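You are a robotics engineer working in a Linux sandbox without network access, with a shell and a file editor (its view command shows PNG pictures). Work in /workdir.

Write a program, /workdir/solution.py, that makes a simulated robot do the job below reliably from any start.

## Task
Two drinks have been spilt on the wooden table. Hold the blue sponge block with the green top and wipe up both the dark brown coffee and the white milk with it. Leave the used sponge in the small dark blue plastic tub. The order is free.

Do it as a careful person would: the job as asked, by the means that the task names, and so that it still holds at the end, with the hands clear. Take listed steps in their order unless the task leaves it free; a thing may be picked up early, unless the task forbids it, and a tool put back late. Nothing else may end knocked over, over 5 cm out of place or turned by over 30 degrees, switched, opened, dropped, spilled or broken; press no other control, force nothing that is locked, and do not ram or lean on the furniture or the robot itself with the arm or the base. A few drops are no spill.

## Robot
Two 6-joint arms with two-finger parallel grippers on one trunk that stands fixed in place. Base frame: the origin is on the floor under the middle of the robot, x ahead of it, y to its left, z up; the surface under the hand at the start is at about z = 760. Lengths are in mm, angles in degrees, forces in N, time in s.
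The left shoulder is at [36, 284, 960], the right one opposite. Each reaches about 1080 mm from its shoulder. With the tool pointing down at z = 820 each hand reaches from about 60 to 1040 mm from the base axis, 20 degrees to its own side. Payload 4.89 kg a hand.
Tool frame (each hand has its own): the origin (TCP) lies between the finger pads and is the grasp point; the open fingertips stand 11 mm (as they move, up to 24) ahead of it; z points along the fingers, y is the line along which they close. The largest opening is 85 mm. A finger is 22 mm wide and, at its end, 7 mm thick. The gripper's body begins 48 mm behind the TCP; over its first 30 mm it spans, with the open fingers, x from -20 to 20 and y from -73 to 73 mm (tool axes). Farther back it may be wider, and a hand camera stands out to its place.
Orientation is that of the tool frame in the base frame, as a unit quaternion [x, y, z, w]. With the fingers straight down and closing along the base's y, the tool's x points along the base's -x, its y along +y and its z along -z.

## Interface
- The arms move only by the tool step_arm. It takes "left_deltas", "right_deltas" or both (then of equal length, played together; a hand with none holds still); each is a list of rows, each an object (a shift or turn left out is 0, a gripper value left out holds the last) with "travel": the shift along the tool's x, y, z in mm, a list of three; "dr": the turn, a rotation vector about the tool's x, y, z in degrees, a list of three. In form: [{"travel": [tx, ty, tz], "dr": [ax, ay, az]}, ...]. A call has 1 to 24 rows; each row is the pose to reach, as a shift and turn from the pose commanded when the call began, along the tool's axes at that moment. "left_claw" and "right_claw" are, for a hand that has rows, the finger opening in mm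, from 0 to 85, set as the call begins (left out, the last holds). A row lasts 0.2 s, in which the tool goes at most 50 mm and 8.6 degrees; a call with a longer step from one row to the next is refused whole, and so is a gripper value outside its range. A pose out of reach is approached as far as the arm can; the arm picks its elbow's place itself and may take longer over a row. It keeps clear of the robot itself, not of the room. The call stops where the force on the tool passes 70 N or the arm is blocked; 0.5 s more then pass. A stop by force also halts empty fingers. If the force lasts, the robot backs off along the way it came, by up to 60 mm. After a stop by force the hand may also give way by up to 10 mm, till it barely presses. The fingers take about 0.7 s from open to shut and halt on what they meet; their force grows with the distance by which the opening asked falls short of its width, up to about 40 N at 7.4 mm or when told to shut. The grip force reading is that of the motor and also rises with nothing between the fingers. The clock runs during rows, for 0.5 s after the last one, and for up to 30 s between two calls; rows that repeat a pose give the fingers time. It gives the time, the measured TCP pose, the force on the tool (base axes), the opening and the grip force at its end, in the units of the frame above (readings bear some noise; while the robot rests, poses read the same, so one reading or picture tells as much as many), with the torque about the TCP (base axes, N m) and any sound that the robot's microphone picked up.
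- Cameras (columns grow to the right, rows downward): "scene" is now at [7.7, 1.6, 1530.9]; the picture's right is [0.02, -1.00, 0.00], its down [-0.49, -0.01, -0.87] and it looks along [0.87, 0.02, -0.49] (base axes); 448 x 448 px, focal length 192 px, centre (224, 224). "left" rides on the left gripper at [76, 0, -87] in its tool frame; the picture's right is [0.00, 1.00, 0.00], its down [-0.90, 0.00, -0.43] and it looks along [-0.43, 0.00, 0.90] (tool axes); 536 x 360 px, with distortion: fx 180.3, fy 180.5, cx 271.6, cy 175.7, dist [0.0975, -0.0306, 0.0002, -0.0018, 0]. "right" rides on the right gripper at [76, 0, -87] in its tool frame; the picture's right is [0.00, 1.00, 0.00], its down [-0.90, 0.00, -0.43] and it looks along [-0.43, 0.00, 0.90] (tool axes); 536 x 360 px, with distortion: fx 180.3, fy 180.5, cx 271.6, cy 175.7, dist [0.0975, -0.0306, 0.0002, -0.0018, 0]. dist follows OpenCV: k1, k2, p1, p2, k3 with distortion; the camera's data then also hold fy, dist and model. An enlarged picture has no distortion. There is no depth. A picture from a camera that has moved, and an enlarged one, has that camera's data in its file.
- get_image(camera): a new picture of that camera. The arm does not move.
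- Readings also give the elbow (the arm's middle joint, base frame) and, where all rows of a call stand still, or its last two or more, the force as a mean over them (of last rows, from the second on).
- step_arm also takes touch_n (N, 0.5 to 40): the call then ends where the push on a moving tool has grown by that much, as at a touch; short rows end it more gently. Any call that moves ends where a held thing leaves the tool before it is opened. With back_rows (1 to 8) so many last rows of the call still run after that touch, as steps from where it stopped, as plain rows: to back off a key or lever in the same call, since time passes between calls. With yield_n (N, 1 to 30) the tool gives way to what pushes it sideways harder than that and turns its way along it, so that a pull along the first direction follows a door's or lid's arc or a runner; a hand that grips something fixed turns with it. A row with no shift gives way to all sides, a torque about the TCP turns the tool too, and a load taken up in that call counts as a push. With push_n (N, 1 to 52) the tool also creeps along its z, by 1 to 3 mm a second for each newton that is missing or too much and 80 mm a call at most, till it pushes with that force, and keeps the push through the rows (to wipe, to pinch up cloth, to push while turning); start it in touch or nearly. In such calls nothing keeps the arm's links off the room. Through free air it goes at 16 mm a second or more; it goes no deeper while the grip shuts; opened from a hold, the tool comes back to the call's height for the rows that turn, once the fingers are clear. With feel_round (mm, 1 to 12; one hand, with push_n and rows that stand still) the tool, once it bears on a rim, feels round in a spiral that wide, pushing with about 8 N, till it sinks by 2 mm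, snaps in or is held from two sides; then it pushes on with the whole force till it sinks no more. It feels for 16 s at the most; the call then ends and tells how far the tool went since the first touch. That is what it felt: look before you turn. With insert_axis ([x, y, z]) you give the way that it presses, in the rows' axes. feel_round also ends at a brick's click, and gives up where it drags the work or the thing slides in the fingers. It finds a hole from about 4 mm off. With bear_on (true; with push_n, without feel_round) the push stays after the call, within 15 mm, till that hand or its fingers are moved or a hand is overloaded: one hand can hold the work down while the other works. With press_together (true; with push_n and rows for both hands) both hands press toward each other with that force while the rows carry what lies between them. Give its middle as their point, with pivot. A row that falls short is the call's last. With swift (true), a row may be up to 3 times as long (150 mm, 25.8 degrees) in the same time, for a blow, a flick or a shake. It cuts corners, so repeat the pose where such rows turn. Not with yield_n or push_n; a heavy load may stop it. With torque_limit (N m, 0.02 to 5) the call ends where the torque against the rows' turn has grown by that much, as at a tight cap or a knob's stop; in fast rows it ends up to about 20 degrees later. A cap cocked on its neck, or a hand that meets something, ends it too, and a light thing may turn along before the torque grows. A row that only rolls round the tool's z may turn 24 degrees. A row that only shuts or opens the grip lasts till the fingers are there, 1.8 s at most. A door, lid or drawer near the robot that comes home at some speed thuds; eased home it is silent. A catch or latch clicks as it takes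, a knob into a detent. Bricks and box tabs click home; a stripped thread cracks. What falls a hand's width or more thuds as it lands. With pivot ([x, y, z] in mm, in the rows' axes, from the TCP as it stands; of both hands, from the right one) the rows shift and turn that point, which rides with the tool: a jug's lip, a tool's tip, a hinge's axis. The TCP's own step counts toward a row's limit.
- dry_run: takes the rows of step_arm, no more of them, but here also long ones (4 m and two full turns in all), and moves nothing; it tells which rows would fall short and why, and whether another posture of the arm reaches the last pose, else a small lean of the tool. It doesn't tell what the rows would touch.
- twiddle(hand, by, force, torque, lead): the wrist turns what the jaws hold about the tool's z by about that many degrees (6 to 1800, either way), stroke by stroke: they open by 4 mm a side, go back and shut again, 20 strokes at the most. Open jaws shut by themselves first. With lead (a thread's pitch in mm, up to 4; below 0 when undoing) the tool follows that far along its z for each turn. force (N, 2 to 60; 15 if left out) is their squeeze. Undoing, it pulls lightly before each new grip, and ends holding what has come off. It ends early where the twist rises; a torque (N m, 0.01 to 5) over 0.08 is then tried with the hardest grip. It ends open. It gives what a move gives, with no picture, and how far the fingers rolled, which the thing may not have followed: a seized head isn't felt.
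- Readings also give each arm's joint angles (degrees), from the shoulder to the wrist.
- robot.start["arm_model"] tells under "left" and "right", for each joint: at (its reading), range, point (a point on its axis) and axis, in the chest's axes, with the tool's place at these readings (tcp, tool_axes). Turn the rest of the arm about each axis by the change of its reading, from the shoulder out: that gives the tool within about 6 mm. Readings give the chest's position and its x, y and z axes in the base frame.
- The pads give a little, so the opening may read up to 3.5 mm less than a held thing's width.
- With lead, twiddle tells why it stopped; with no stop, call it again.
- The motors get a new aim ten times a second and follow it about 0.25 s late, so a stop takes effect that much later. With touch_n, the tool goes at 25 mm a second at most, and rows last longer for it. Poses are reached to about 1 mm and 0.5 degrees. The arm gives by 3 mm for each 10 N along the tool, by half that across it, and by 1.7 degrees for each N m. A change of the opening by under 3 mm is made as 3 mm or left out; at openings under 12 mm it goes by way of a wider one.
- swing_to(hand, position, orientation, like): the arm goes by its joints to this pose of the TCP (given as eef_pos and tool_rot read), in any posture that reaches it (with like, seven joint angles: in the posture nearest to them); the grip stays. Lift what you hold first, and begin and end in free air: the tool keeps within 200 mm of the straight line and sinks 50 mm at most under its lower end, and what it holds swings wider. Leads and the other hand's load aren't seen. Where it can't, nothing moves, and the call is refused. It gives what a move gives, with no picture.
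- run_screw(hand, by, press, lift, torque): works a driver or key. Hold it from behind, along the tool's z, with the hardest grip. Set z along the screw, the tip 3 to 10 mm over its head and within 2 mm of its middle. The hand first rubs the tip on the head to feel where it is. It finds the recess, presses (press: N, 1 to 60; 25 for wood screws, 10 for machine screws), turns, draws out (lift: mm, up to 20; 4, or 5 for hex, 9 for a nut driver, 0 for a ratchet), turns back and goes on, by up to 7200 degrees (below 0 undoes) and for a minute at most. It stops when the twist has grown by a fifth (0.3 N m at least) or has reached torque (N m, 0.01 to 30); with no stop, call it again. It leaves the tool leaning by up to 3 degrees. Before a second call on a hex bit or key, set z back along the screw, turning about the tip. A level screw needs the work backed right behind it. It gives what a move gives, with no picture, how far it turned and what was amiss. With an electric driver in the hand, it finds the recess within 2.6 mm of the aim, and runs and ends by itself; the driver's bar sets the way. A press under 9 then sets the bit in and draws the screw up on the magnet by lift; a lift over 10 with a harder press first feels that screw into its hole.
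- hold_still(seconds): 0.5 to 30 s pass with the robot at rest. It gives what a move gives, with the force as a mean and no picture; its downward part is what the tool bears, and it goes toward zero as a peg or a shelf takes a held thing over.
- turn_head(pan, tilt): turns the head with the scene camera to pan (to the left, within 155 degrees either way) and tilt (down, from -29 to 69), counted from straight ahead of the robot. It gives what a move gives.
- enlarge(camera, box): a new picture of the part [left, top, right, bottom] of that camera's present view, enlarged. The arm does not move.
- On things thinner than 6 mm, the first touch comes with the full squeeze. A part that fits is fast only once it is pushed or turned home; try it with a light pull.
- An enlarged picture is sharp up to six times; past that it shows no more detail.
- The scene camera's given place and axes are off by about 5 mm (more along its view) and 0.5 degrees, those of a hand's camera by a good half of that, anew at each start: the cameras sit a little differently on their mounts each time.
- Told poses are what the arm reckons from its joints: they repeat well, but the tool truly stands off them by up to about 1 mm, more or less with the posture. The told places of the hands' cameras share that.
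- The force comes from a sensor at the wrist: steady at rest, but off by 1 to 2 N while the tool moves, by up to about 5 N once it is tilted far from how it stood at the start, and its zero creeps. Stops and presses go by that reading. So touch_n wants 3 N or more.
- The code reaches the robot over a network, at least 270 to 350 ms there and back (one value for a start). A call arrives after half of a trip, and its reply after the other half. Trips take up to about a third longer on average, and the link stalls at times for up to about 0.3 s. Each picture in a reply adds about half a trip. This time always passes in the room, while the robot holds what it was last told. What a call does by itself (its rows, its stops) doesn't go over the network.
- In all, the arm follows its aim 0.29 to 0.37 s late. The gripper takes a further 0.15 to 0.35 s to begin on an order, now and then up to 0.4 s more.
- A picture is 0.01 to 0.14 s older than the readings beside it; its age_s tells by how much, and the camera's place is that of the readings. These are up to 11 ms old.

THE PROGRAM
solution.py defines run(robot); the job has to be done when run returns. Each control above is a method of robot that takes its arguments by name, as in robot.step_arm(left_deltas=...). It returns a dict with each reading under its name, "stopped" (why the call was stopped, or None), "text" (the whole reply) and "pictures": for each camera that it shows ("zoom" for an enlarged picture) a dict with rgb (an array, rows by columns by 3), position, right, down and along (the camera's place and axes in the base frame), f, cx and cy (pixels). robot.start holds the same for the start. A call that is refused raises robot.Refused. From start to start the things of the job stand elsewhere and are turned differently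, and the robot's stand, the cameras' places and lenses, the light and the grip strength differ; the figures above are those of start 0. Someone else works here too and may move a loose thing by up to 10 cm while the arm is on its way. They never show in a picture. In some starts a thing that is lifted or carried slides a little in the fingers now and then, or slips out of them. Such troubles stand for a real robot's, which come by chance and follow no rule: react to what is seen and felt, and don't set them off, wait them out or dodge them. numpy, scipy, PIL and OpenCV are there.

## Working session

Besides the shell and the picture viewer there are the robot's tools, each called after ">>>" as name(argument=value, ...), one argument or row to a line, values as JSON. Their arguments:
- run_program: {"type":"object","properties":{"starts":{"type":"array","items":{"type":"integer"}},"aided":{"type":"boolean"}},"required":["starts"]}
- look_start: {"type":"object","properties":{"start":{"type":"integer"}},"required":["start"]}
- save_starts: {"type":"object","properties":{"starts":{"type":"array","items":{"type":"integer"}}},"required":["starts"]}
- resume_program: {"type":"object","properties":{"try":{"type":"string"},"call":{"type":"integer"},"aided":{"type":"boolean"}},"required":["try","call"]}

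Start 0 reads:
t: 0.0
left_eef_pos: [522.9, 201.6, 1071.3]
left_tool_rot: [0.0, 1.0, 0.0, 0.0]
left_wrist_force: [0.0, 0.0, 0.0]
left_moment: [0.0, 0.0, 0.0]
left_opening: 85.3
left_grasp_force: 0.0
left_joint angles: [10.1, 1.2, 0.0, 99.3, 100.5, 90.0, 10.1]
left_elbow: [67.0, 411.9, 1384.9]
right_eef_pos: [535.3, -164.6, 1076.3]
right_tool_rot: [0.0, 1.0, 0.0, -0.001]
right_wrist_force: [0.0, 0.0, 0.0]
right_moment: [0.0, 0.0, 0.0]
right_opening: 85.3
right_grasp_force: 0.0
right_joint angles: [13.9, 4.9, 0.0, 94.6, 99.5, 90.0, 13.8]
right_elbow: [94.1, -404.1, 1382.8]
chest position: [-0.1, 0.0, 960.1]
chest axes: [[1.0, 0.0, 0.0], [0.0, 1.0, 0.0], [0.0, 0.0, 1.0]]
head pan, tilt: [1.0, 29.4]
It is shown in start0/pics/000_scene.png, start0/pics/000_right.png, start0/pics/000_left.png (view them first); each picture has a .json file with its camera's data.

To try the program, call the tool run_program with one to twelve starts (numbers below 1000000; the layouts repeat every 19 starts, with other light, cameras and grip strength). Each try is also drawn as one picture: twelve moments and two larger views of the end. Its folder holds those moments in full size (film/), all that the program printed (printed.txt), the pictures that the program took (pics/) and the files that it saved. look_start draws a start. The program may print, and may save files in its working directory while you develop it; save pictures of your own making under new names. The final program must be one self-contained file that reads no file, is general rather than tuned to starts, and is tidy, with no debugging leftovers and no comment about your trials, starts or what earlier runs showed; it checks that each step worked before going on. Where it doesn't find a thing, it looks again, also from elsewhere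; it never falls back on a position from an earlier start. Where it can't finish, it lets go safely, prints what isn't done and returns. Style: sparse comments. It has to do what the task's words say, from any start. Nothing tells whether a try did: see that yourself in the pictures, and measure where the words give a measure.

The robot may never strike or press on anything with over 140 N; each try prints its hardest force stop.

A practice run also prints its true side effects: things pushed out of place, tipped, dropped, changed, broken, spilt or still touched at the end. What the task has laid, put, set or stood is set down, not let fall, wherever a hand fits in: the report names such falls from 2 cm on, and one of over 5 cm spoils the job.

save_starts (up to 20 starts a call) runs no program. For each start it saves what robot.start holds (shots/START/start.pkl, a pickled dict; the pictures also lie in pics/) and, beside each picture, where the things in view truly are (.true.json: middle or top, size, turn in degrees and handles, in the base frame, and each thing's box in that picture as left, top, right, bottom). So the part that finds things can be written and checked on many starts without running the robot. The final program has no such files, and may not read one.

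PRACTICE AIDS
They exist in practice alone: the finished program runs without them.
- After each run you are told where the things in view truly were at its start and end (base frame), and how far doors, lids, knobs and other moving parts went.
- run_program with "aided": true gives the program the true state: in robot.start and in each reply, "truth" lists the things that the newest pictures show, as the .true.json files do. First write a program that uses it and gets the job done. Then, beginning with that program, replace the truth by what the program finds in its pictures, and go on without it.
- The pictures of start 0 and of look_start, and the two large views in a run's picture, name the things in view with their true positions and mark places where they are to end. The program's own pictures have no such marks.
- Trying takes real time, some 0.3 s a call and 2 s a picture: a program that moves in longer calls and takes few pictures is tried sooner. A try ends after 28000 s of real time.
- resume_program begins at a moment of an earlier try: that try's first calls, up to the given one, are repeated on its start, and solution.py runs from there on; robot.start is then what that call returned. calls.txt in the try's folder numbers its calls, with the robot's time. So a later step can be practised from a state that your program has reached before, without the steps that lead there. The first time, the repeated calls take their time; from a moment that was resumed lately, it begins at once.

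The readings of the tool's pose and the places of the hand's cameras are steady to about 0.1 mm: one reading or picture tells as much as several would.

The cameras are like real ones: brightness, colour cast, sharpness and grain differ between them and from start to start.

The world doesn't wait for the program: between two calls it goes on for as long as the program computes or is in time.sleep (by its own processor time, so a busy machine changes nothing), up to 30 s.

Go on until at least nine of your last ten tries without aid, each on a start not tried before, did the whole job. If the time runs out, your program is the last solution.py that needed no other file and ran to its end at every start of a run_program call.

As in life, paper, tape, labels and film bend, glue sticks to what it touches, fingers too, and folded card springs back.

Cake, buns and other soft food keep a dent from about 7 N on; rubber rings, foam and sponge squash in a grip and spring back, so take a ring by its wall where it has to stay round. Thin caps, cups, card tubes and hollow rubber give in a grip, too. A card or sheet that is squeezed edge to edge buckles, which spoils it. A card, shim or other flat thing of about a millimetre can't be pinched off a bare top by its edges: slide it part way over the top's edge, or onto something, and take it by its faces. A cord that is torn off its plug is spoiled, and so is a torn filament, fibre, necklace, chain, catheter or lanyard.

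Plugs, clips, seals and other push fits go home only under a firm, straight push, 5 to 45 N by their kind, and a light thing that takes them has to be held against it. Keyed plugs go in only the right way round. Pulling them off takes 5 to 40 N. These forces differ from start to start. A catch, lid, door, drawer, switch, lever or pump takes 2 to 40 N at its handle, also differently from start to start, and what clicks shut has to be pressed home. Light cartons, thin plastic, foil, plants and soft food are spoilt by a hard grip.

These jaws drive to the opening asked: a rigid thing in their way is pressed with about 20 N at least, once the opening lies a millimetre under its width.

```bash
cd /workdir; ls -laR . | head -50; cat start0/pics/*.json; nproc; free -g; python3 -c "import cv2, numpy, scipy; print(cv2.__version__, numpy.__version__, scipy.__version__)"
```

```text
.:
total 16
drwxr-xr-x  4 agent agent 4096 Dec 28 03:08 .
drwxr-xr-x 22 root  root  4096 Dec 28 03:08 ..
drwxr-xr-x  2 agent agent 4096 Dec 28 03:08 pics
drwxr-xr-x  3 agent agent 4096 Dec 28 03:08 start0

./pics:
total 8
drwxr-xr-x 2 agent agent 4096 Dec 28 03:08 .
drwxr-xr-x 4 agent agent 4096 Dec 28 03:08 ..

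./start0:
total 12
drwxr-xr-x 3 agent agent 4096 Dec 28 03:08 .
drwxr-xr-x 4 agent agent 4096 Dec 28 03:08 ..
drwxr-xr-x 2 agent agent 4096 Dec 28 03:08 pics

./start0/pics:
total 820
drwxr-xr-x 2 agent agent   4096 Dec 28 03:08 .
drwxr-xr-x 3 agent agent   4096 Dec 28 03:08 ..
-rw-r--r-- 1 agent agent    272 Jan  1  1970 000_left.json
-rw-r--r-- 1 agent agent 242100 Jan  1  1970 000_left.png
-rw-r--r-- 1 agent agent    270 Jan  1  1970 000_right.json
-rw-r--r-- 1 agent agent 253889 Jan  1  1970 000_right.png
-rw-r--r-- 1 agent agent    192 Jan  1  1970 000_scene.json
-rw-r--r-- 1 agent agent 318204 Jan  1  1970 000_scene.png
{"position": [447.1, 202.8, 1157.7], "right": [0.0005, 1.0, 0.0005], "down": [0.9025, -0.0007, 0.4308], "along": [0.4308, 0.0002, -0.9025], "f": 180.3, "cx": 271.6, "cy": 175.7, "fy": 180.5, "dist": [0.0975, -0.0306, 0.0002, -0.0018, 0], "model": "radial", "age_s": 0.028}{"position": [459.6, -163.7, 1162.6], "right": [-0.0002, 1.0, 0.0004], "down": [0.9028, -0.0, 0.4302], "along": [0.4302, 0.0005, -0.9028], "f": 180.3, "cx": 271.6, "cy": 175.7, "fy": 180.5, "dist": [0.0975, -0.0306, 0.0002, -0.0018, 0], "model": "radial", "age_s": 0.04}{"position": [7.7, 1.6, 1530.9], "right": [0.0173, -0.9998, 0.0], "down": [-0.4905, -0.0085, -0.8714], "along": [0.8713, 0.0151, -0.4906], "f": 192.4, "cx": 224.0, "cy": 224.0, "age_s": 0.042}2
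               total        used        free      shared  buff/cache   available
Mem:               3           0           3           0           0           3
Swap:              0           0           0
4.12.0 2.3.5 1.16.1
```

View /workdir/start0/pics/000_scene.png

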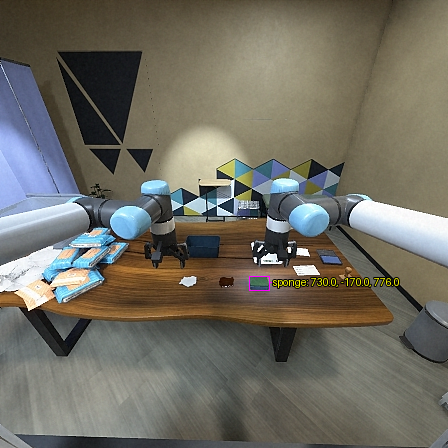

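View /workdir/start0/pics/000_right.png

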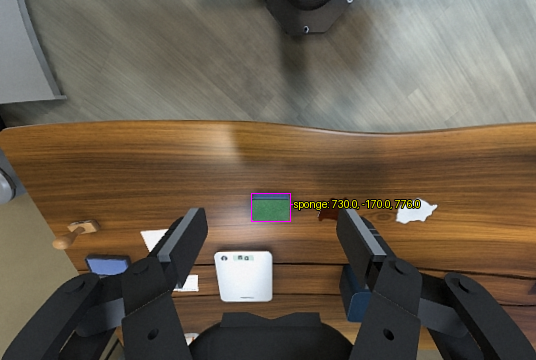

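View /workdir/start0/pics/000_left.png

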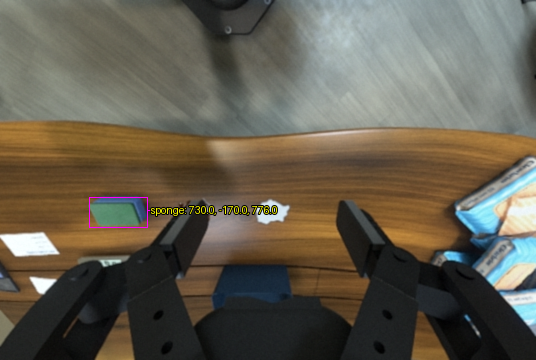

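>>> save_starts(
  starts=[0,1,2,3,4,5,6,7,8,9,10,11,12,13,14,15,16,17,18],
)

```text
shots/0: start.pkl, pics/000_scene.true.json, pics/000_right.true.json, pics/000_left.true.json
shots/1: start.pkl, pics/000_scene.true.json, pics/000_right.true.json, pics/000_left.true.json
shots/2: start.pkl, pics/000_scene.true.json, pics/000_right.true.json, pics/000_left.true.json
shots/3: start.pkl, pics/000_scene.true.json, pics/000_right.true.json, pics/000_left.true.json
shots/4: start.pkl, pics/000_scene.true.json, pics/000_right.true.json, pics/000_left.true.json
shots/5: start.pkl, pics/000_scene.true.json, pics/000_right.true.json, pics/000_left.true.json
shots/6: start.pkl, pics/000_scene.true.json, pics/000_right.true.json, pics/000_left.true.json
shots/7: start.pkl, pics/000_scene.true.json, pics/000_right.true.json, pics/000_left.true.json
shots/8: start.pkl, pics/000_scene.true.json, pics/000_right.true.json, pics/000_left.true.json
shots/9: start.pkl, pics/000_scene.true.json, pics/000_right.true.json, pics/000_left.true.json
shots/10: start.pkl, pics/000_scene.true.json, pics/000_right.true.json, pics/000_left.true.json
shots/11: start.pkl, pics/000_scene.true.json, pics/000_right.true.json, pics/000_left.true.json
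shots/12: start.pkl, pics/000_scene.true.json, pics/000_right.true.json, pics/000_left.true.json
shots/13: start.pkl, pics/000_scene.true.json, pics/000_right.true.json, pics/000_left.true.json
shots/14: start.pkl, pics/000_scene.true.json, pics/000_right.true.json, pics/000_left.true.json
shots/15: start.pkl, pics/000_scene.true.json, pics/000_right.true.json, pics/000_left.true.json
shots/16: start.pkl, pics/000_scene.true.json, pics/000_right.true.json, pics/000_left.true.json
shots/17: start.pkl, pics/000_scene.true.json, pics/000_right.true.json, pics/000_left.true.json
shots/18: start.pkl, pics/000_scene.true.json, pics/000_right.true.json, pics/000_left.true.json
```

```bash
cd /workdir; ls -R shots/0; cat shots/0/pics/*.true.json; echo; python3 -c "
import pickle, numpy as np
d=pickle.load(open('shots/0/start.pkl','rb'))
for k,v in d.items():
    if k=='pictures':
        for c,p in v.items():
            print(c,{kk:(vv.shape if kk=='rgb' else vv) for kk,vv in p.items()})
    else: print(k,repr(v))
"
for i in $(seq 0 18); do echo $i; cat shots/$i/pics/000_scene.true.json | tr -d ' \n'; echo; done
```

```text
shots/0:
pics
start.pkl

shots/0/pics:
000_left.json
000_left.png
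000_left.true.json
000_right.json
000_right.png
000_right.true.json
000_scene.json
000_scene.png
000_scene.true.json
{"time_s": 0.0, "things": [{"name": "sponge", "centre": [730.0, -170.0, 776.0], "corners": [[760.0, -215.0, 763.0], [760.0, -125.0, 763.0], [700.0, -125.0, 763.0], [700.0, -215.0, 789.0]], "top_z": 792.0, "box": [89, 197, 147, 227]}]}{"time_s": 0.0, "things": [{"name": "sponge", "centre": [730.0, -170.0, 776.0], "corners": [[760.0, -215.0, 763.0], [760.0, -125.0, 763.0], [700.0, -125.0, 763.0], [700.0, -215.0, 789.0]], "top_z": 792.0, "box": [251, 193, 290, 221]}]}{"time_s": 0.0, "things": [{"name": "sponge", "centre": [730.0, -170.0, 776.0], "corners": [[760.0, -215.0, 763.0], [760.0, -125.0, 763.0], [700.0, -125.0, 763.0], [700.0, -215.0, 789.0]], "top_z": 792.0, "box": [249, 276, 269, 290]}]}
stopped None
text 't: 0.0\nleft_eef_pos: [522.9, 201.6, 1071.3]\nleft_tool_rot: [0.0, 1.0, 0.0, 0.0]\nleft_wrist_force: [0.0, 0.0, 0.0]\nleft_moment: [0.0, 0.0, 0.0]\nleft_opening: 85.3\nleft_grasp_force: 0.0\nleft_joint angles: [10.1, 1.2, 0.0, 99.3, 100.5, 90.0, 10.1]\nleft_elbow: [67.0, 411.9, 1384.9]\nright_eef_pos: [535.3, -164.6, 1076.3]\nright_tool_rot: [0.0, 1.0, 0.0, -0.001]\nright_wrist_force: [0.0, 0.0, 0.0]\nright_moment: [0.0, 0.0, 0.0]\nright_opening: 85.3\nright_grasp_force: 0.0\nright_joint angles: [13.9, 4.9, 0.0, 94.6, 99.5, 90.0, 13.8]\nright_elbow: [94.1, -404.1, 1382.8]\nchest position: [-0.1, 0.0, 960.1]\nchest axes: [[1.0, 0.0, 0.0], [0.0, 1.0, 0.0], [0.0, 0.0, 1.0]]\nhead pan, tilt: [1.0, 29.4]'
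t 0.0
left_eef_pos [522.9, 201.6, 1071.3]
left_tool_rot [0.0, 1.0, 0.0, 0.0]
left_wrist_force [0.0, 0.0, 0.0]
left_moment [0.0, 0.0, 0.0]
left_opening 85.3
left_grasp_force 0.0
left_joint angles [10.1, 1.2, 0.0, 99.3, 100.5, 90.0, 10.1]
left_elbow [67.0, 411.9, 1384.9]
right_eef_pos [535.3, -164.6, 1076.3]
right_tool_rot [0.0, 1.0, 0.0, -0.001]
right_wrist_force [0.0, 0.0, 0.0]
right_moment [0.0, 0.0, 0.0]
right_opening 85.3
right_grasp_force 0.0
right_joint angles [13.9, 4.9, 0.0, 94.6, 99.5, 90.0, 13.8]
right_elbow [94.1, -404.1, 1382.8]
chest position [-0.1, 0.0, 960.1]
chest axes [[1.0, 0.0, 0.0], [0.0, 1.0, 0.0], [0.0, 0.0, 1.0]]
head pan, tilt [1.0, 29.4]
scene {'position': array([   7.7,    1.6, 1530.9]), 'right': array([ 0.0173, -0.9998,  0.    ]), 'down': array([-0.4905, -0.0085, -0.8714]), 'along': array([ 0.8713,  0.0151, -0.4906]), 'f': 192.4, 'cx': 224.0, 'cy': 224.0, 'age_s': 0.042, 'rgb': (448, 448, 3)}
right {'position': array([ 459.6, -163.7, 1162.6]), 'right': array([-2.e-04,  1.e+00,  4.e-04]), 'down': array([ 0.9028, -0.    ,  0.4302]), 'along': array([ 4.302e-01,  5.000e-04, -9.028e-01]), 'f': 180.3, 'cx': 271.6, 'cy': 175.7, 'fy': 180.5, 'dist': array([ 0.0975, -0.0306,  0.0002, -0.0018,  0.    ]), 'model': 'radial', 'age_s': 0.04, 'rgb': (360, 536, 3)}
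left {'position': array([ 447.1,  202.8, 1157.7]), 'right': array([5.e-04, 1.e+00, 5.e-04]), 'down': array([ 9.025e-01, -7.000e-04,  4.308e-01]), 'along': array([ 4.308e-01,  2.000e-04, -9.025e-01]), 'f': 180.3, 'cx': 271.6, 'cy': 175.7, 'fy': 180.5, 'dist': array([ 0.0975, -0.0306,  0.0002, -0.0018,  0.    ]), 'model': 'radial', 'age_s': 0.028, 'rgb': (360, 536, 3)}
arm_model {'left': {'at': [10.09, 1.18, 0.0, 99.34, 100.51, 89.99, 10.05], 'range': [[-170.0, 170.0], [-95.0, 112.0], [0.0, 0.0], [2.0, 164.0], [-66.0, 273.0], [-170.0, 170.0], [-175.0, 175.0]], 'point': [[60.0, 420.0, 0.0], [35.8, 284.1, 0.0], [35.8, 284.1, 0.0], [67.4, 411.6, 424.9], [446.8, 344.1, 353.3], [424.6, 219.0, 353.3], [523.0, 201.5, 253.3]], 'axis': [[0.0, 0.0, -1.0], [0.1751, 0.9845, 0.0], [0.0, 0.0, 0.0], [0.1751, 0.9845, 0.0], [-0.1751, -0.9845, 0.0], [0.9845, -0.1751, -0.0002], [0.0002, 0.0001, 1.0]], 'slides': [False, False, False, False, False, False, False], 'tcp': [523.0, 201.5, 111.3], 'tool_axes': [[-1.0, 0.0006, 0.0002], [0.0006, 1.0, -0.0001], [-0.0002, -0.0001, -1.0]]}, 'right': {'at': [13.87, 4.94, 0.0, 94.62, 99.51, 89.99, 13.85], 'range': [[-170.0, 170.0], [-95.0, 112.0], [0.0, 0.0], [2.0, 164.0], [-66.0, 273.0], [-170.0, 170.0], [-175.0, 175.0]], 'point': [[60.0, -420.0, 0.0], [26.9, -286.0, 0.0], [26.9, -286.0, 0.0], [93.9, -404.4, 423.4], [469.1, -311.8, 358.3], [438.7, -188.5, 358.3], [535.7, -164.5, 258.2]], 'axis': [[0.0, 0.0, 1.0], [-0.2397, 0.9708, 0.0], [0.0, 0.0, 0.0], [-0.2397, 0.9708, 0.0], [0.2397, -0.9708, 0.0], [-0.9708, -0.2397, 0.0009], [-0.0009, -0.0001, -1.0]], 'slides': [False, False, False, False, False, False, False], 'tcp': [535.5, -164.5, 116.2], 'tool_axes': [[-1.0, -0.0004, 0.0009], [-0.0004, 1.0, -0.0001], [-0.0009, -0.0001, -1.0]]}}
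0
{"time_s":0.0,"things":[{"name":"sponge","centre":[730.0,-170.0,776.0],"corners":[[760.0,-215.0,763.0],[760.0,-125.0,763.0],[700.0,-125.0,763.0],[700.0,-215.0,789.0]],"top_z":792.0,"box":[249,276,269,290]}]}
1
{"time_s":0.0,"things":[{"name":"sponge","centre":[680.0,-270.0,776.0],"corners":[[710.0,-315.0,763.0],[710.0,-225.0,763.0],[650.0,-225.0,763.0],[650.0,-315.0,789.0]],"top_z":792.0,"box":[276,232,297,246]}]}
2
{"time_s":0.0,"things":[{"name":"sponge","centre":[580.0,-220.0,776.0],"corners":[[610.0,-265.0,763.0],[610.0,-175.0,763.0],[550.0,-175.0,763.0],[550.0,-265.0,789.0]],"top_z":792.0,"box":[264,264,289,280]},{"name":"kitchenscaletarebutton","centre":[754.0,-355.0,779.0],"handles":[[754.0,-355.0,781.0]],"moves":"slides","axis":[0.0,0.0,-1.0],"now":-0.0,"shut_open":[0.0,2.0]}]}
3
{"time_s":0.0,"things":[{"name":"sponge","centre":[580.0,-170.0,776.0],"corners":[[610.0,-215.0,763.0],[610.0,-125.0,763.0],[550.0,-125.0,763.0],[550.0,-215.0,789.0]],"top_z":792.0,"box":[237,261,260,278]},{"name":"kitchenscaletarebutton","centre":[754.0,-305.0,779.0],"handles":[[754.0,-305.0,781.0]],"moves":"slides","axis":[0.0,0.0,-1.0],"now":-0.0,"shut_open":[0.0,2.0]}]}
4
{"time_s":0.0,"things":[{"name":"sponge","centre":[680.0,-170.0,776.0],"corners":[[710.0,-215.0,763.0],[710.0,-125.0,763.0],[650.0,-125.0,763.0],[650.0,-215.0,789.0]],"top_z":792.0,"box":[243,231,265,246]},{"name":"smallplastictub","centre":[950.0,150.0,805.0],"size":[215.0,127.0,91.0],"yaw":-90.0,"tilt":0,"foot_top_z":[760.0,851.0],"box":[168,187,209,213]},{"name":"kitchenscaletarebutton","centre":[854.0,-305.0,779.0],"handles":[[854.0,-305.0,781.0]],"moves":"slides","axis":[0.0,0.0,-1.0],"now":-0.0,"shut_open":[0.0,2.0]},{"name":"wetwipepack","centre":[634.0,738.0,785.0],"size":[192.0,100.0,50.0],"yaw":-40.0,"tilt":0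,"foot_top_z":[760.0,810.0],"box":[34,231,78,267]},{"name":"wetwipepack","centre":[802.0,759.0,836.0],"size":[192.0,100.0,50.0],"yaw":-7.0,"tilt":4,"foot_top_z":[805.0,866.0],"box":[40,203,82,231]}]}
5
{"time_s":0.0,"things":[{"name":"sponge","centre":[730.0,-70.0,776.0],"corners":[[760.0,-115.0,763.0],[760.0,-25.0,763.0],[700.0,-25.0,763.0],[700.0,-115.0,789.0]],"top_z":792.0,"box":[276,247,295,262]},{"name":"kitchenscaletarebutton","centre":[904.0,-205.0,779.0],"handles":[[904.0,-205.0,781.0]],"moves":"slides","axis":[0.0,0.0,-1.0],"now":-0.0,"shut_open":[0.0,2.0]}]}
6
{"time_s":0.0,"things":[{"name":"sponge","centre":[630.0,-220.0,776.0],"corners":[[660.0,-265.0,763.0],[660.0,-175.0,763.0],[600.0,-175.0,763.0],[600.0,-265.0,789.0]],"top_z":792.0,"box":[273,284,294,300]}]}
7
{"time_s":0.0,"things":[{"name":"sponge","centre":[630.0,-120.0,776.0],"corners":[[660.0,-165.0,763.0],[660.0,-75.0,763.0],[600.0,-75.0,763.0],[600.0,-165.0,789.0]],"top_z":792.0,"box":[220,241,242,258]},{"name":"smallplastictub","centre":[900.0,200.0,805.0],"size":[215.0,127.0,91.0],"yaw":-90.0,"tilt":0,"foot_top_z":[760.0,851.0],"box":[138,197,183,227]},{"name":"kitchenscaletarebutton","centre":[804.0,-255.0,779.0],"handles":[[804.0,-255.0,781.0]],"moves":"slides","axis":[0.0,0.0,-1.0],"now":-0.0,"shut_open":[0.0,2.0]}]}
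8
{"time_s":0.0,"things":[{"name":"sponge","centre":[680.0,-220.0,776.0],"corners":[[710.0,-265.0,763.0],[710.0,-175.0,763.0],[650.0,-175.0,763.0],[650.0,-265.0,789.0]],"top_z":792.0,"box":[258,260,277,272]},{"name":"kitchenscaletarebutton","centre":[854.0,-355.0,779.0],"handles":[[854.0,-355.0,781.0]],"moves":"slides","axis":[0.0,0.0,-1.0],"now":-0.0,"shut_open":[0.0,2.0]},{"name":"packingcard","centre":[800.0,-510.0,760.0],"size":[127.0,76.0,0.0],"yaw":-86.0,"tilt":0,"foot_top_z":[760.0,760.0],"box":[297,250,321,259]},{"name":"kitchenscale","centre":[940.0,-300.0,769.0],"size":[170.0,220.0,18.0],"yaw":-90.0,"tilt":0,"foot_top_z":[760.0,778.0],"box":[258,229,287,249]}]}
9
{"time_s":0.0,"things":[{"name":"sponge","centre":[630.0,-170.0,776.0],"corners":[[660.0,-215.0,763.0],[660.0,-125.0,763.0],[600.0,-125.0,763.0],[600.0,-215.0,789.0]],"top_z":792.0,"box":[271,219,290,233]},{"name":"kitchenscaletarebutton","centre":[804.0,-305.0,779.0],"handles":[[804.0,-305.0,781.0]],"moves":"slides","axis":[0.0,0.0,-1.0],"now":-0.0,"shut_open":[0.0,2.0]},{"name":"kitchenscale","centre":[890.0,-250.0,769.0],"size":[170.0,220.0,18.0],"yaw":-90.0,"tilt":0,"foot_top_z":[760.0,778.0],"box":[280,185,308,211]}]}
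10
{"time_s":0.0,"things":[{"name":"sponge","centre":[580.0,-220.0,776.0],"corners":[[610.0,-265.0,763.0],[610.0,-175.0,763.0],[550.0,-175.0,763.0],[550.0,-265.0,789.0]],"top_z":792.0,"box":[256,276,280,292]},{"name":"kitchenscaletarebutton","centre":[754.0,-355.0,779.0],"handles":[[754.0,-355.0,781.0]],"moves":"slides","axis":[0.0,0.0,-1.0],"now":-0.0,"shut_open":[0.0,2.0]},{"name":"kitchenscale","centre":[840.0,-300.0,769.0],"size":[170.0,220.0,18.0],"yaw":-90.0,"tilt":0,"foot_top_z":[760.0,778.0],"box":[254,233,291,260]},{"name":"packingcard","centre":[700.0,-510.0,760.0],"size":[127.0,76.0,0.0],"yaw":-86.0,"tilt":0,"foot_top_z":[760.0,760.0],"box":[303,259,333,271]},{"name":"smallplastictub","centre":[850.0,100.0,805.0],"size":[215.0,127.0,91.0],"yaw":-90.0,"tilt":0,"foot_top_z":[760.0,851.0],"box":[179,228,220,255]}]}
11
{"time_s":0.0,"things":[{"name":"sponge","centre":[680.0,-220.0,776.0],"corners":[[710.0,-265.0,763.0],[710.0,-175.0,763.0],[650.0,-175.0,763.0],[650.0,-265.0,789.0]],"top_z":792.0,"box":[274,267,296,283]}]}
12
{"time_s":0.0,"things":[{"name":"sponge","centre":[680.0,-70.0,776.0],"corners":[[710.0,-115.0,763.0],[710.0,-25.0,763.0],[650.0,-25.0,763.0],[650.0,-115.0,789.0]],"top_z":792.0,"box":[215,198,235,212]},{"name":"kitchenscaletarebutton","centre":[854.0,-205.0,779.0],"handles":[[854.0,-205.0,781.0]],"moves":"slides","axis":[0.0,0.0,-1.0],"now":-0.0,"shut_open":[0.0,2.0]},{"name":"packingcard","centre":[800.0,-360.0,760.0],"size":[127.0,76.0,0.0],"yaw":-86.0,"tilt":0,"foot_top_z":[760.0,760.0],"box":[261,183,287,194]},{"name":"wetwipepack","centre":[634.0,838.0,785.0],"size":[192.0,100.0,50.0],"yaw":-40.0,"tilt":0,"foot_top_z":[760.0,810.0],"box":[12,206,58,240]}]}
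13
{"time_s":0.0,"things":[{"name":"sponge","centre":[580.0,-220.0,776.0],"corners":[[610.0,-265.0,763.0],[610.0,-175.0,763.0],[550.0,-175.0,763.0],[550.0,-265.0,789.0]],"top_z":792.0,"box":[237,221,256,235]},{"name":"kitchenscaletarebutton","centre":[754.0,-355.0,779.0],"handles":[[754.0,-355.0,781.0]],"moves":"slides","axis":[0.0,0.0,-1.0],"now":-0.0,"shut_open":[0.0,2.0]},{"name":"smallplastictub","centre":[850.0,100.0,805.0],"size":[215.0,127.0,91.0],"yaw":-90.0,"tilt":0,"foot_top_z":[760.0,851.0],"box":[169,185,205,210]},{"name":"kitchenscale","centre":[840.0,-300.0,769.0],"size":[170.0,220.0,18.0],"yaw":-90.0,"tilt":0,"foot_top_z":[760.0,778.0],"box":[237,188,265,210]}]}
14
{"time_s":0.0,"things":[{"name":"sponge","centre":[680.0,-70.0,776.0],"corners":[[710.0,-115.0,763.0],[710.0,-25.0,763.0],[650.0,-25.0,763.0],[650.0,-115.0,789.0]],"top_z":792.0,"box":[267,241,291,261]},{"name":"kitchenscaletarebutton","centre":[854.0,-205.0,779.0],"handles":[[854.0,-205.0,781.0]],"moves":"slides","axis":[0.0,0.0,-1.0],"now":-0.0,"shut_open":[0.0,2.0]}]}
15
{"time_s":0.0,"things":[{"name":"sponge","centre":[630.0,-70.0,776.0],"corners":[[660.0,-115.0,763.0],[660.0,-25.0,763.0],[600.0,-25.0,763.0],[600.0,-115.0,789.0]],"top_z":792.0,"box":[231,273,249,287]},{"name":"smallplastictub","centre":[900.0,250.0,805.0],"size":[215.0,127.0,91.0],"yaw":-90.0,"tilt":0,"foot_top_z":[760.0,851.0],"box":[171,232,206,254]}]}
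16
{"time_s":0.0,"things":[{"name":"sponge","centre":[630.0,-220.0,776.0],"corners":[[660.0,-265.0,763.0],[660.0,-175.0,763.0],[600.0,-175.0,763.0],[600.0,-265.0,789.0]],"top_z":792.0,"box":[228,235,248,249]},{"name":"kitchenscaletarebutton","centre":[804.0,-355.0,779.0],"handles":[[804.0,-355.0,781.0]],"moves":"slides","axis":[0.0,0.0,-1.0],"now":-0.0,"shut_open":[0.0,2.0]},{"name":"kitchenscale","centre":[890.0,-300.0,769.0],"size":[170.0,220.0,18.0],"yaw":-90.0,"tilt":0,"foot_top_z":[760.0,778.0],"box":[224,200,257,224]},{"name":"packingcard","centre":[750.0,-510.0,760.0],"size":[127.0,76.0,0.0],"yaw":-86.0,"tilt":0,"foot_top_z":[760.0,760.0],"box":[267,217,290,229]},{"name":"smallplastictub","centre":[900.0,100.0,805.0],"size":[215.0,127.0,91.0],"yaw":-90.0,"tilt":0,"foot_top_z":[760.0,851.0],"box":[156,200,194,227]},{"name":"filled-inpackingslip","centre":[925.0,-520.0,762.0],"corners":[[970.0,-462.0,760.0],[895.0,-453.0,760.0],[879.0,-579.0,760.0],[955.0,-588.0,760.0]],"top_z":763.0,"own_corners":[[895.0,-453.0,760.0],[879.0,-579.0,760.0],[955.0,-588.0,760.0],[970.0,-462.0,760.0]],"lies_open":1.0,"box":[259,203,280,210]}]}
17
{"time_s":0.0,"things":[{"name":"sponge","centre":[530.0,-170.0,776.0],"corners":[[560.0,-215.0,763.0],[560.0,-125.0,763.0],[500.0,-125.0,763.0],[500.0,-215.0,789.0]],"top_z":792.0,"box":[235,271,261,291]},{"name":"smallplastictub","top":[800.0,150.0,763.0],"size":[188.0,100.0],"yaw":-90.0},{"name":"smallplastictub","centre":[800.0,150.0,805.0],"size":[215.0,127.0,91.0],"yaw":-90.0,"tilt":0,"foot_top_z":[760.0,851.0],"box":[144,220,193,253]},{"name":"kitchenscaletarebutton","centre":[704.0,-305.0,779.0],"handles":[[704.0,-305.0,781.0]],"moves":"slides","axis":[0.0,0.0,-1.0],"now":-0.0,"shut_open":[0.0,2.0]},{"name":"kitchenscale","centre":[790.0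,-250.0,769.0],"size":[170.0,220.0,18.0],"yaw":-90.0,"tilt":0,"foot_top_z":[760.0,778.0],"box":[233,222,275,254]}]}
18
{"time_s":0.0,"things":[{"name":"sponge","centre":[730.0,-220.0,776.0],"corners":[[760.0,-265.0,763.0],[760.0,-175.0,763.0],[700.0,-175.0,763.0],[700.0,-265.0,789.0]],"top_z":792.0,"box":[245,275,263,288]},{"name":"kitchenscaletarebutton","centre":[904.0,-355.0,779.0],"handles":[[904.0,-355.0,781.0]],"moves":"slides","axis":[0.0,0.0,-1.0],"now":-0.0,"shut_open":[0.0,2.0]}]}
```

```bash
cd /workdir; python3 -c "
import pickle, numpy as np, cv2
ims=[]
for i in range(19):
    d=pickle.load(open(f'shots/{i}/start.pkl','rb'))
    print(i,d['left_eef_pos'],d['right_eef_pos'],d['left_tool_rot'],d['right_tool_rot'],d['head pan, tilt'],d['chest position'], d['pictures']['scene']['position'], d['pictures']['scene']['f'], d['pictures']['right']['f'],d['pictures']['right']['rgb'].shape,d['pictures']['scene']['rgb'].shape)
    im=d['pictures']['scene']['rgb'][130:350].copy()
    cv2.putText(im,str(i),(5,20),0,0.7,(255,255,0),2)
    ims.append(im)
ims.append(np.zeros_like(ims[0]))
M=np.vstack([np.hstack(ims[r*4:r*4+4]) for r in range(5)])
cv2.imwrite('m_scene.png',M[:,:,::-1])
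ims=[]
for i in range(19):
    d=pickle.load(open(f'shots/{i}/start.pkl','rb'))
    im=d['pictures']['right']['rgb'][60:].copy()
    cv2.putText(im,str(i),(5,20),0,0.7,(255,255,0),2)
    ims.append(im)
ims.append(np.zeros_like(ims[0]))
M=np.vstack([np.hstack(ims[r*4:r*4+4]) for r in range(5)])
cv2.imwrite('m_right.png',M[:,:,::-1])
"
```

```text
0 [522.9, 201.6, 1071.3] [535.3, -164.6, 1076.3] [0.0, 1.0, 0.0, 0.0] [0.0, 1.0, 0.0, -0.001] [1.0, 29.4] [-0.1, 0.0, 960.1] [   7.7    1.6 1530.9] 192.4 180.3 (360, 536, 3) (448, 448, 3)
1 [551.9, 244.7, 1031.4] [570.3, -233.5, 1104.5] [0.0, 1.0, 0.0, 0.0] [0.0, 1.0, 0.0, 0.0] [4.6, 43.9] [-0.1, 0.0, 959.8] [-1.5000e+00  6.8000e+00  1.5082e+03] 186.1 180.3 (360, 536, 3) (448, 448, 3)
2 [512.3, 226.9, 1081.2] [534.7, -266.2, 1103.5] [0.001, 1.0, 0.001, -0.001] [0.0, 1.0, -0.001, 0.0] [1.2, 39.5] [-0.1, 0.1, 960.1] [   2.3    1.8 1514.5] 211.8 180.3 (360, 536, 3) (448, 448, 3)
3 [483.9, 283.0, 1129.9] [530.9, -179.9, 1132.7] [0.0, 1.0, 0.0, 0.001] [0.001, 1.0, 0.0, -0.001] [-5.2, 38.9] [0.0, -0.0, 960.1] [   2.1   -8.  1515.7] 202.1 180.3 (360, 536, 3) (448, 448, 3)
4 [687.0, 380.5, 1040.3] [560.0, -221.5, 1094.7] [0.001, 1.0, 0.0, 0.001] [0.0, 1.0, 0.0, 0.0] [-2.1, 43.2] [-0.0, -0.1, 960.0] [-8.0000e-01 -3.2000e+00  1.5092e+03] 212.5 180.3 (360, 536, 3) (448, 448, 3)
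5 [583.5, 309.0, 1124.3] [582.2, -170.9, 1076.5] [0.0, 1.0, 0.0, 0.0] [0.0, 1.0, 0.0, -0.001] [19.5, 38.0] [0.0, 0.3, 959.9] [  -2.    29.8 1517.1] 170.1 180.3 (360, 536, 3) (448, 448, 3)
6 [535.5, 166.2, 1058.3] [503.0, -247.8, 1106.3] [0.0, 1.0, 0.0, 0.001] [0.001, 1.0, 0.0, 0.001] [7.5, 30.9] [-0.1, -0.0, 959.9] [   6.3   12.1 1528.5] 167.3 180.3 (360, 536, 3) (448, 448, 3)
7 [626.0, 358.2, 1095.0] [533.6, -171.5, 1125.0] [0.001, 1.0, 0.0, -0.001] [0.0, 1.0, 0.0, 0.0] [-6.9, 42.4] [-0.1, 0.0, 960.0] [-6.0000e-01 -1.0400e+01  1.5105e+03] 213.3 180.3 (360, 536, 3) (448, 448, 3)
8 [652.8, 269.6, 1092.0] [631.2, -339.0, 1050.0] [0.0, 1.0, 0.0, 0.0] [0.001, 1.0, 0.0, 0.0] [2.1, 33.7] [-0.1, 0.1, 960.0] [   5.8    3.3 1523.7] 168.4 180.3 (360, 536, 3) (448, 448, 3)
9 [518.9, 212.4, 1073.0] [605.0, -194.7, 1113.2] [0.0, 1.0, 0.0, 0.0] [0.0, 1.0, 0.0, 0.0] [11.6, 50.4] [-0.0, 0.1, 960.0] [  -8.8   15.9 1498.8] 167.2 180.3 (360, 536, 3) (448, 448, 3)
10 [524.2, 198.9, 1078.0] [611.2, -276.4, 1064.3] [0.0, 1.0, 0.0, 0.0] [0.0, 1.0, -0.001, 0.0] [-2.2, 35.2] [-0.0, 0.1, 959.9] [   4.8   -3.4 1521.5] 197.6 180.3 (360, 536, 3) (448, 448, 3)
11 [579.5, 257.5, 1060.3] [525.5, -195.8, 1068.5] [0.0, 1.0, 0.0, 0.0] [0.002, 1.0, -0.001, 0.002] [5.7, 34.4] [-0.1, 0.0, 959.9] [   4.9    9.1 1522.7] 193.1 180.3 (360, 536, 3) (448, 448, 3)
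12 [616.4, 507.9, 1072.7] [592.0, -166.5, 1090.0] [0.001, 1.0, 0.0, 0.0] [0.001, 1.0, 0.001, 0.0] [-5.0, 51.8] [0.1, -0.0, 960.2] [  -8.8   -6.7 1497. ] 194.8 180.3 (360, 536, 3) (448, 448, 3)
13 [615.8, 280.7, 1100.5] [527.5, -189.5, 1049.4] [0.0, 1.0, 0.0, 0.0] [0.0, 1.0, 0.0, 0.0] [-8.1, 49.0] [0.1, 0.1, 960.0] [  -6.6  -11.3 1500.7] 167.0 180.3 (360, 536, 3) (448, 448, 3)
14 [602.0, 383.6, 1053.1] [556.7, -67.8, 1061.1] [0.0, 1.0, 0.0, 0.0] [0.0, 1.0, 0.0, 0.001] [13.0, 42.7] [0.0, 0.0, 959.9] [  -2.5   19.2 1509.9] 231.6 180.3 (360, 536, 3) (448, 448, 3)
15 [573.5, 427.2, 1029.4] [471.7, -51.1, 1135.0] [0.0, 1.0, 0.0, 0.0] [0.0, 1.0, 0.0, 0.0] [1.2, 31.7] [0.0, 0.1, 960.0] [   6.8    2.  1527.2] 170.8 180.3 (360, 536, 3) (448, 448, 3)
16 [646.1, 289.7, 1035.8] [686.4, -276.9, 1037.7] [0.002, 1.0, 0.001, 0.001] [0.0, 1.0, 0.0, 0.0] [-11.4, 42.6] [0.3, -0.0, 959.9] [  -2.   -17.  1510.1] 179.1 180.3 (360, 536, 3) (448, 448, 3)
17 [624.3, 328.6, 1036.5] [544.3, -134.5, 1121.5] [0.001, 1.0, -0.001, 0.0] [0.0, 1.0, 0.0, 0.0] [-7.3, 39.0] [-0.2, 0.0, 960.1] [   1.7  -11.3 1515.5] 220.1 180.3 (360, 536, 3) (448, 448, 3)
18 [582.8, 290.8, 1133.5] [626.8, -306.7, 1120.9] [0.0, 1.0, -0.001, 0.0] [0.0, 1.0, 0.0, 0.0] [-3.2, 27.6] [0.1, 0.0, 959.9] [   8.3   -5.4 1533.7] 171.4 180.3 (360, 536, 3) (448, 448, 3)
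```

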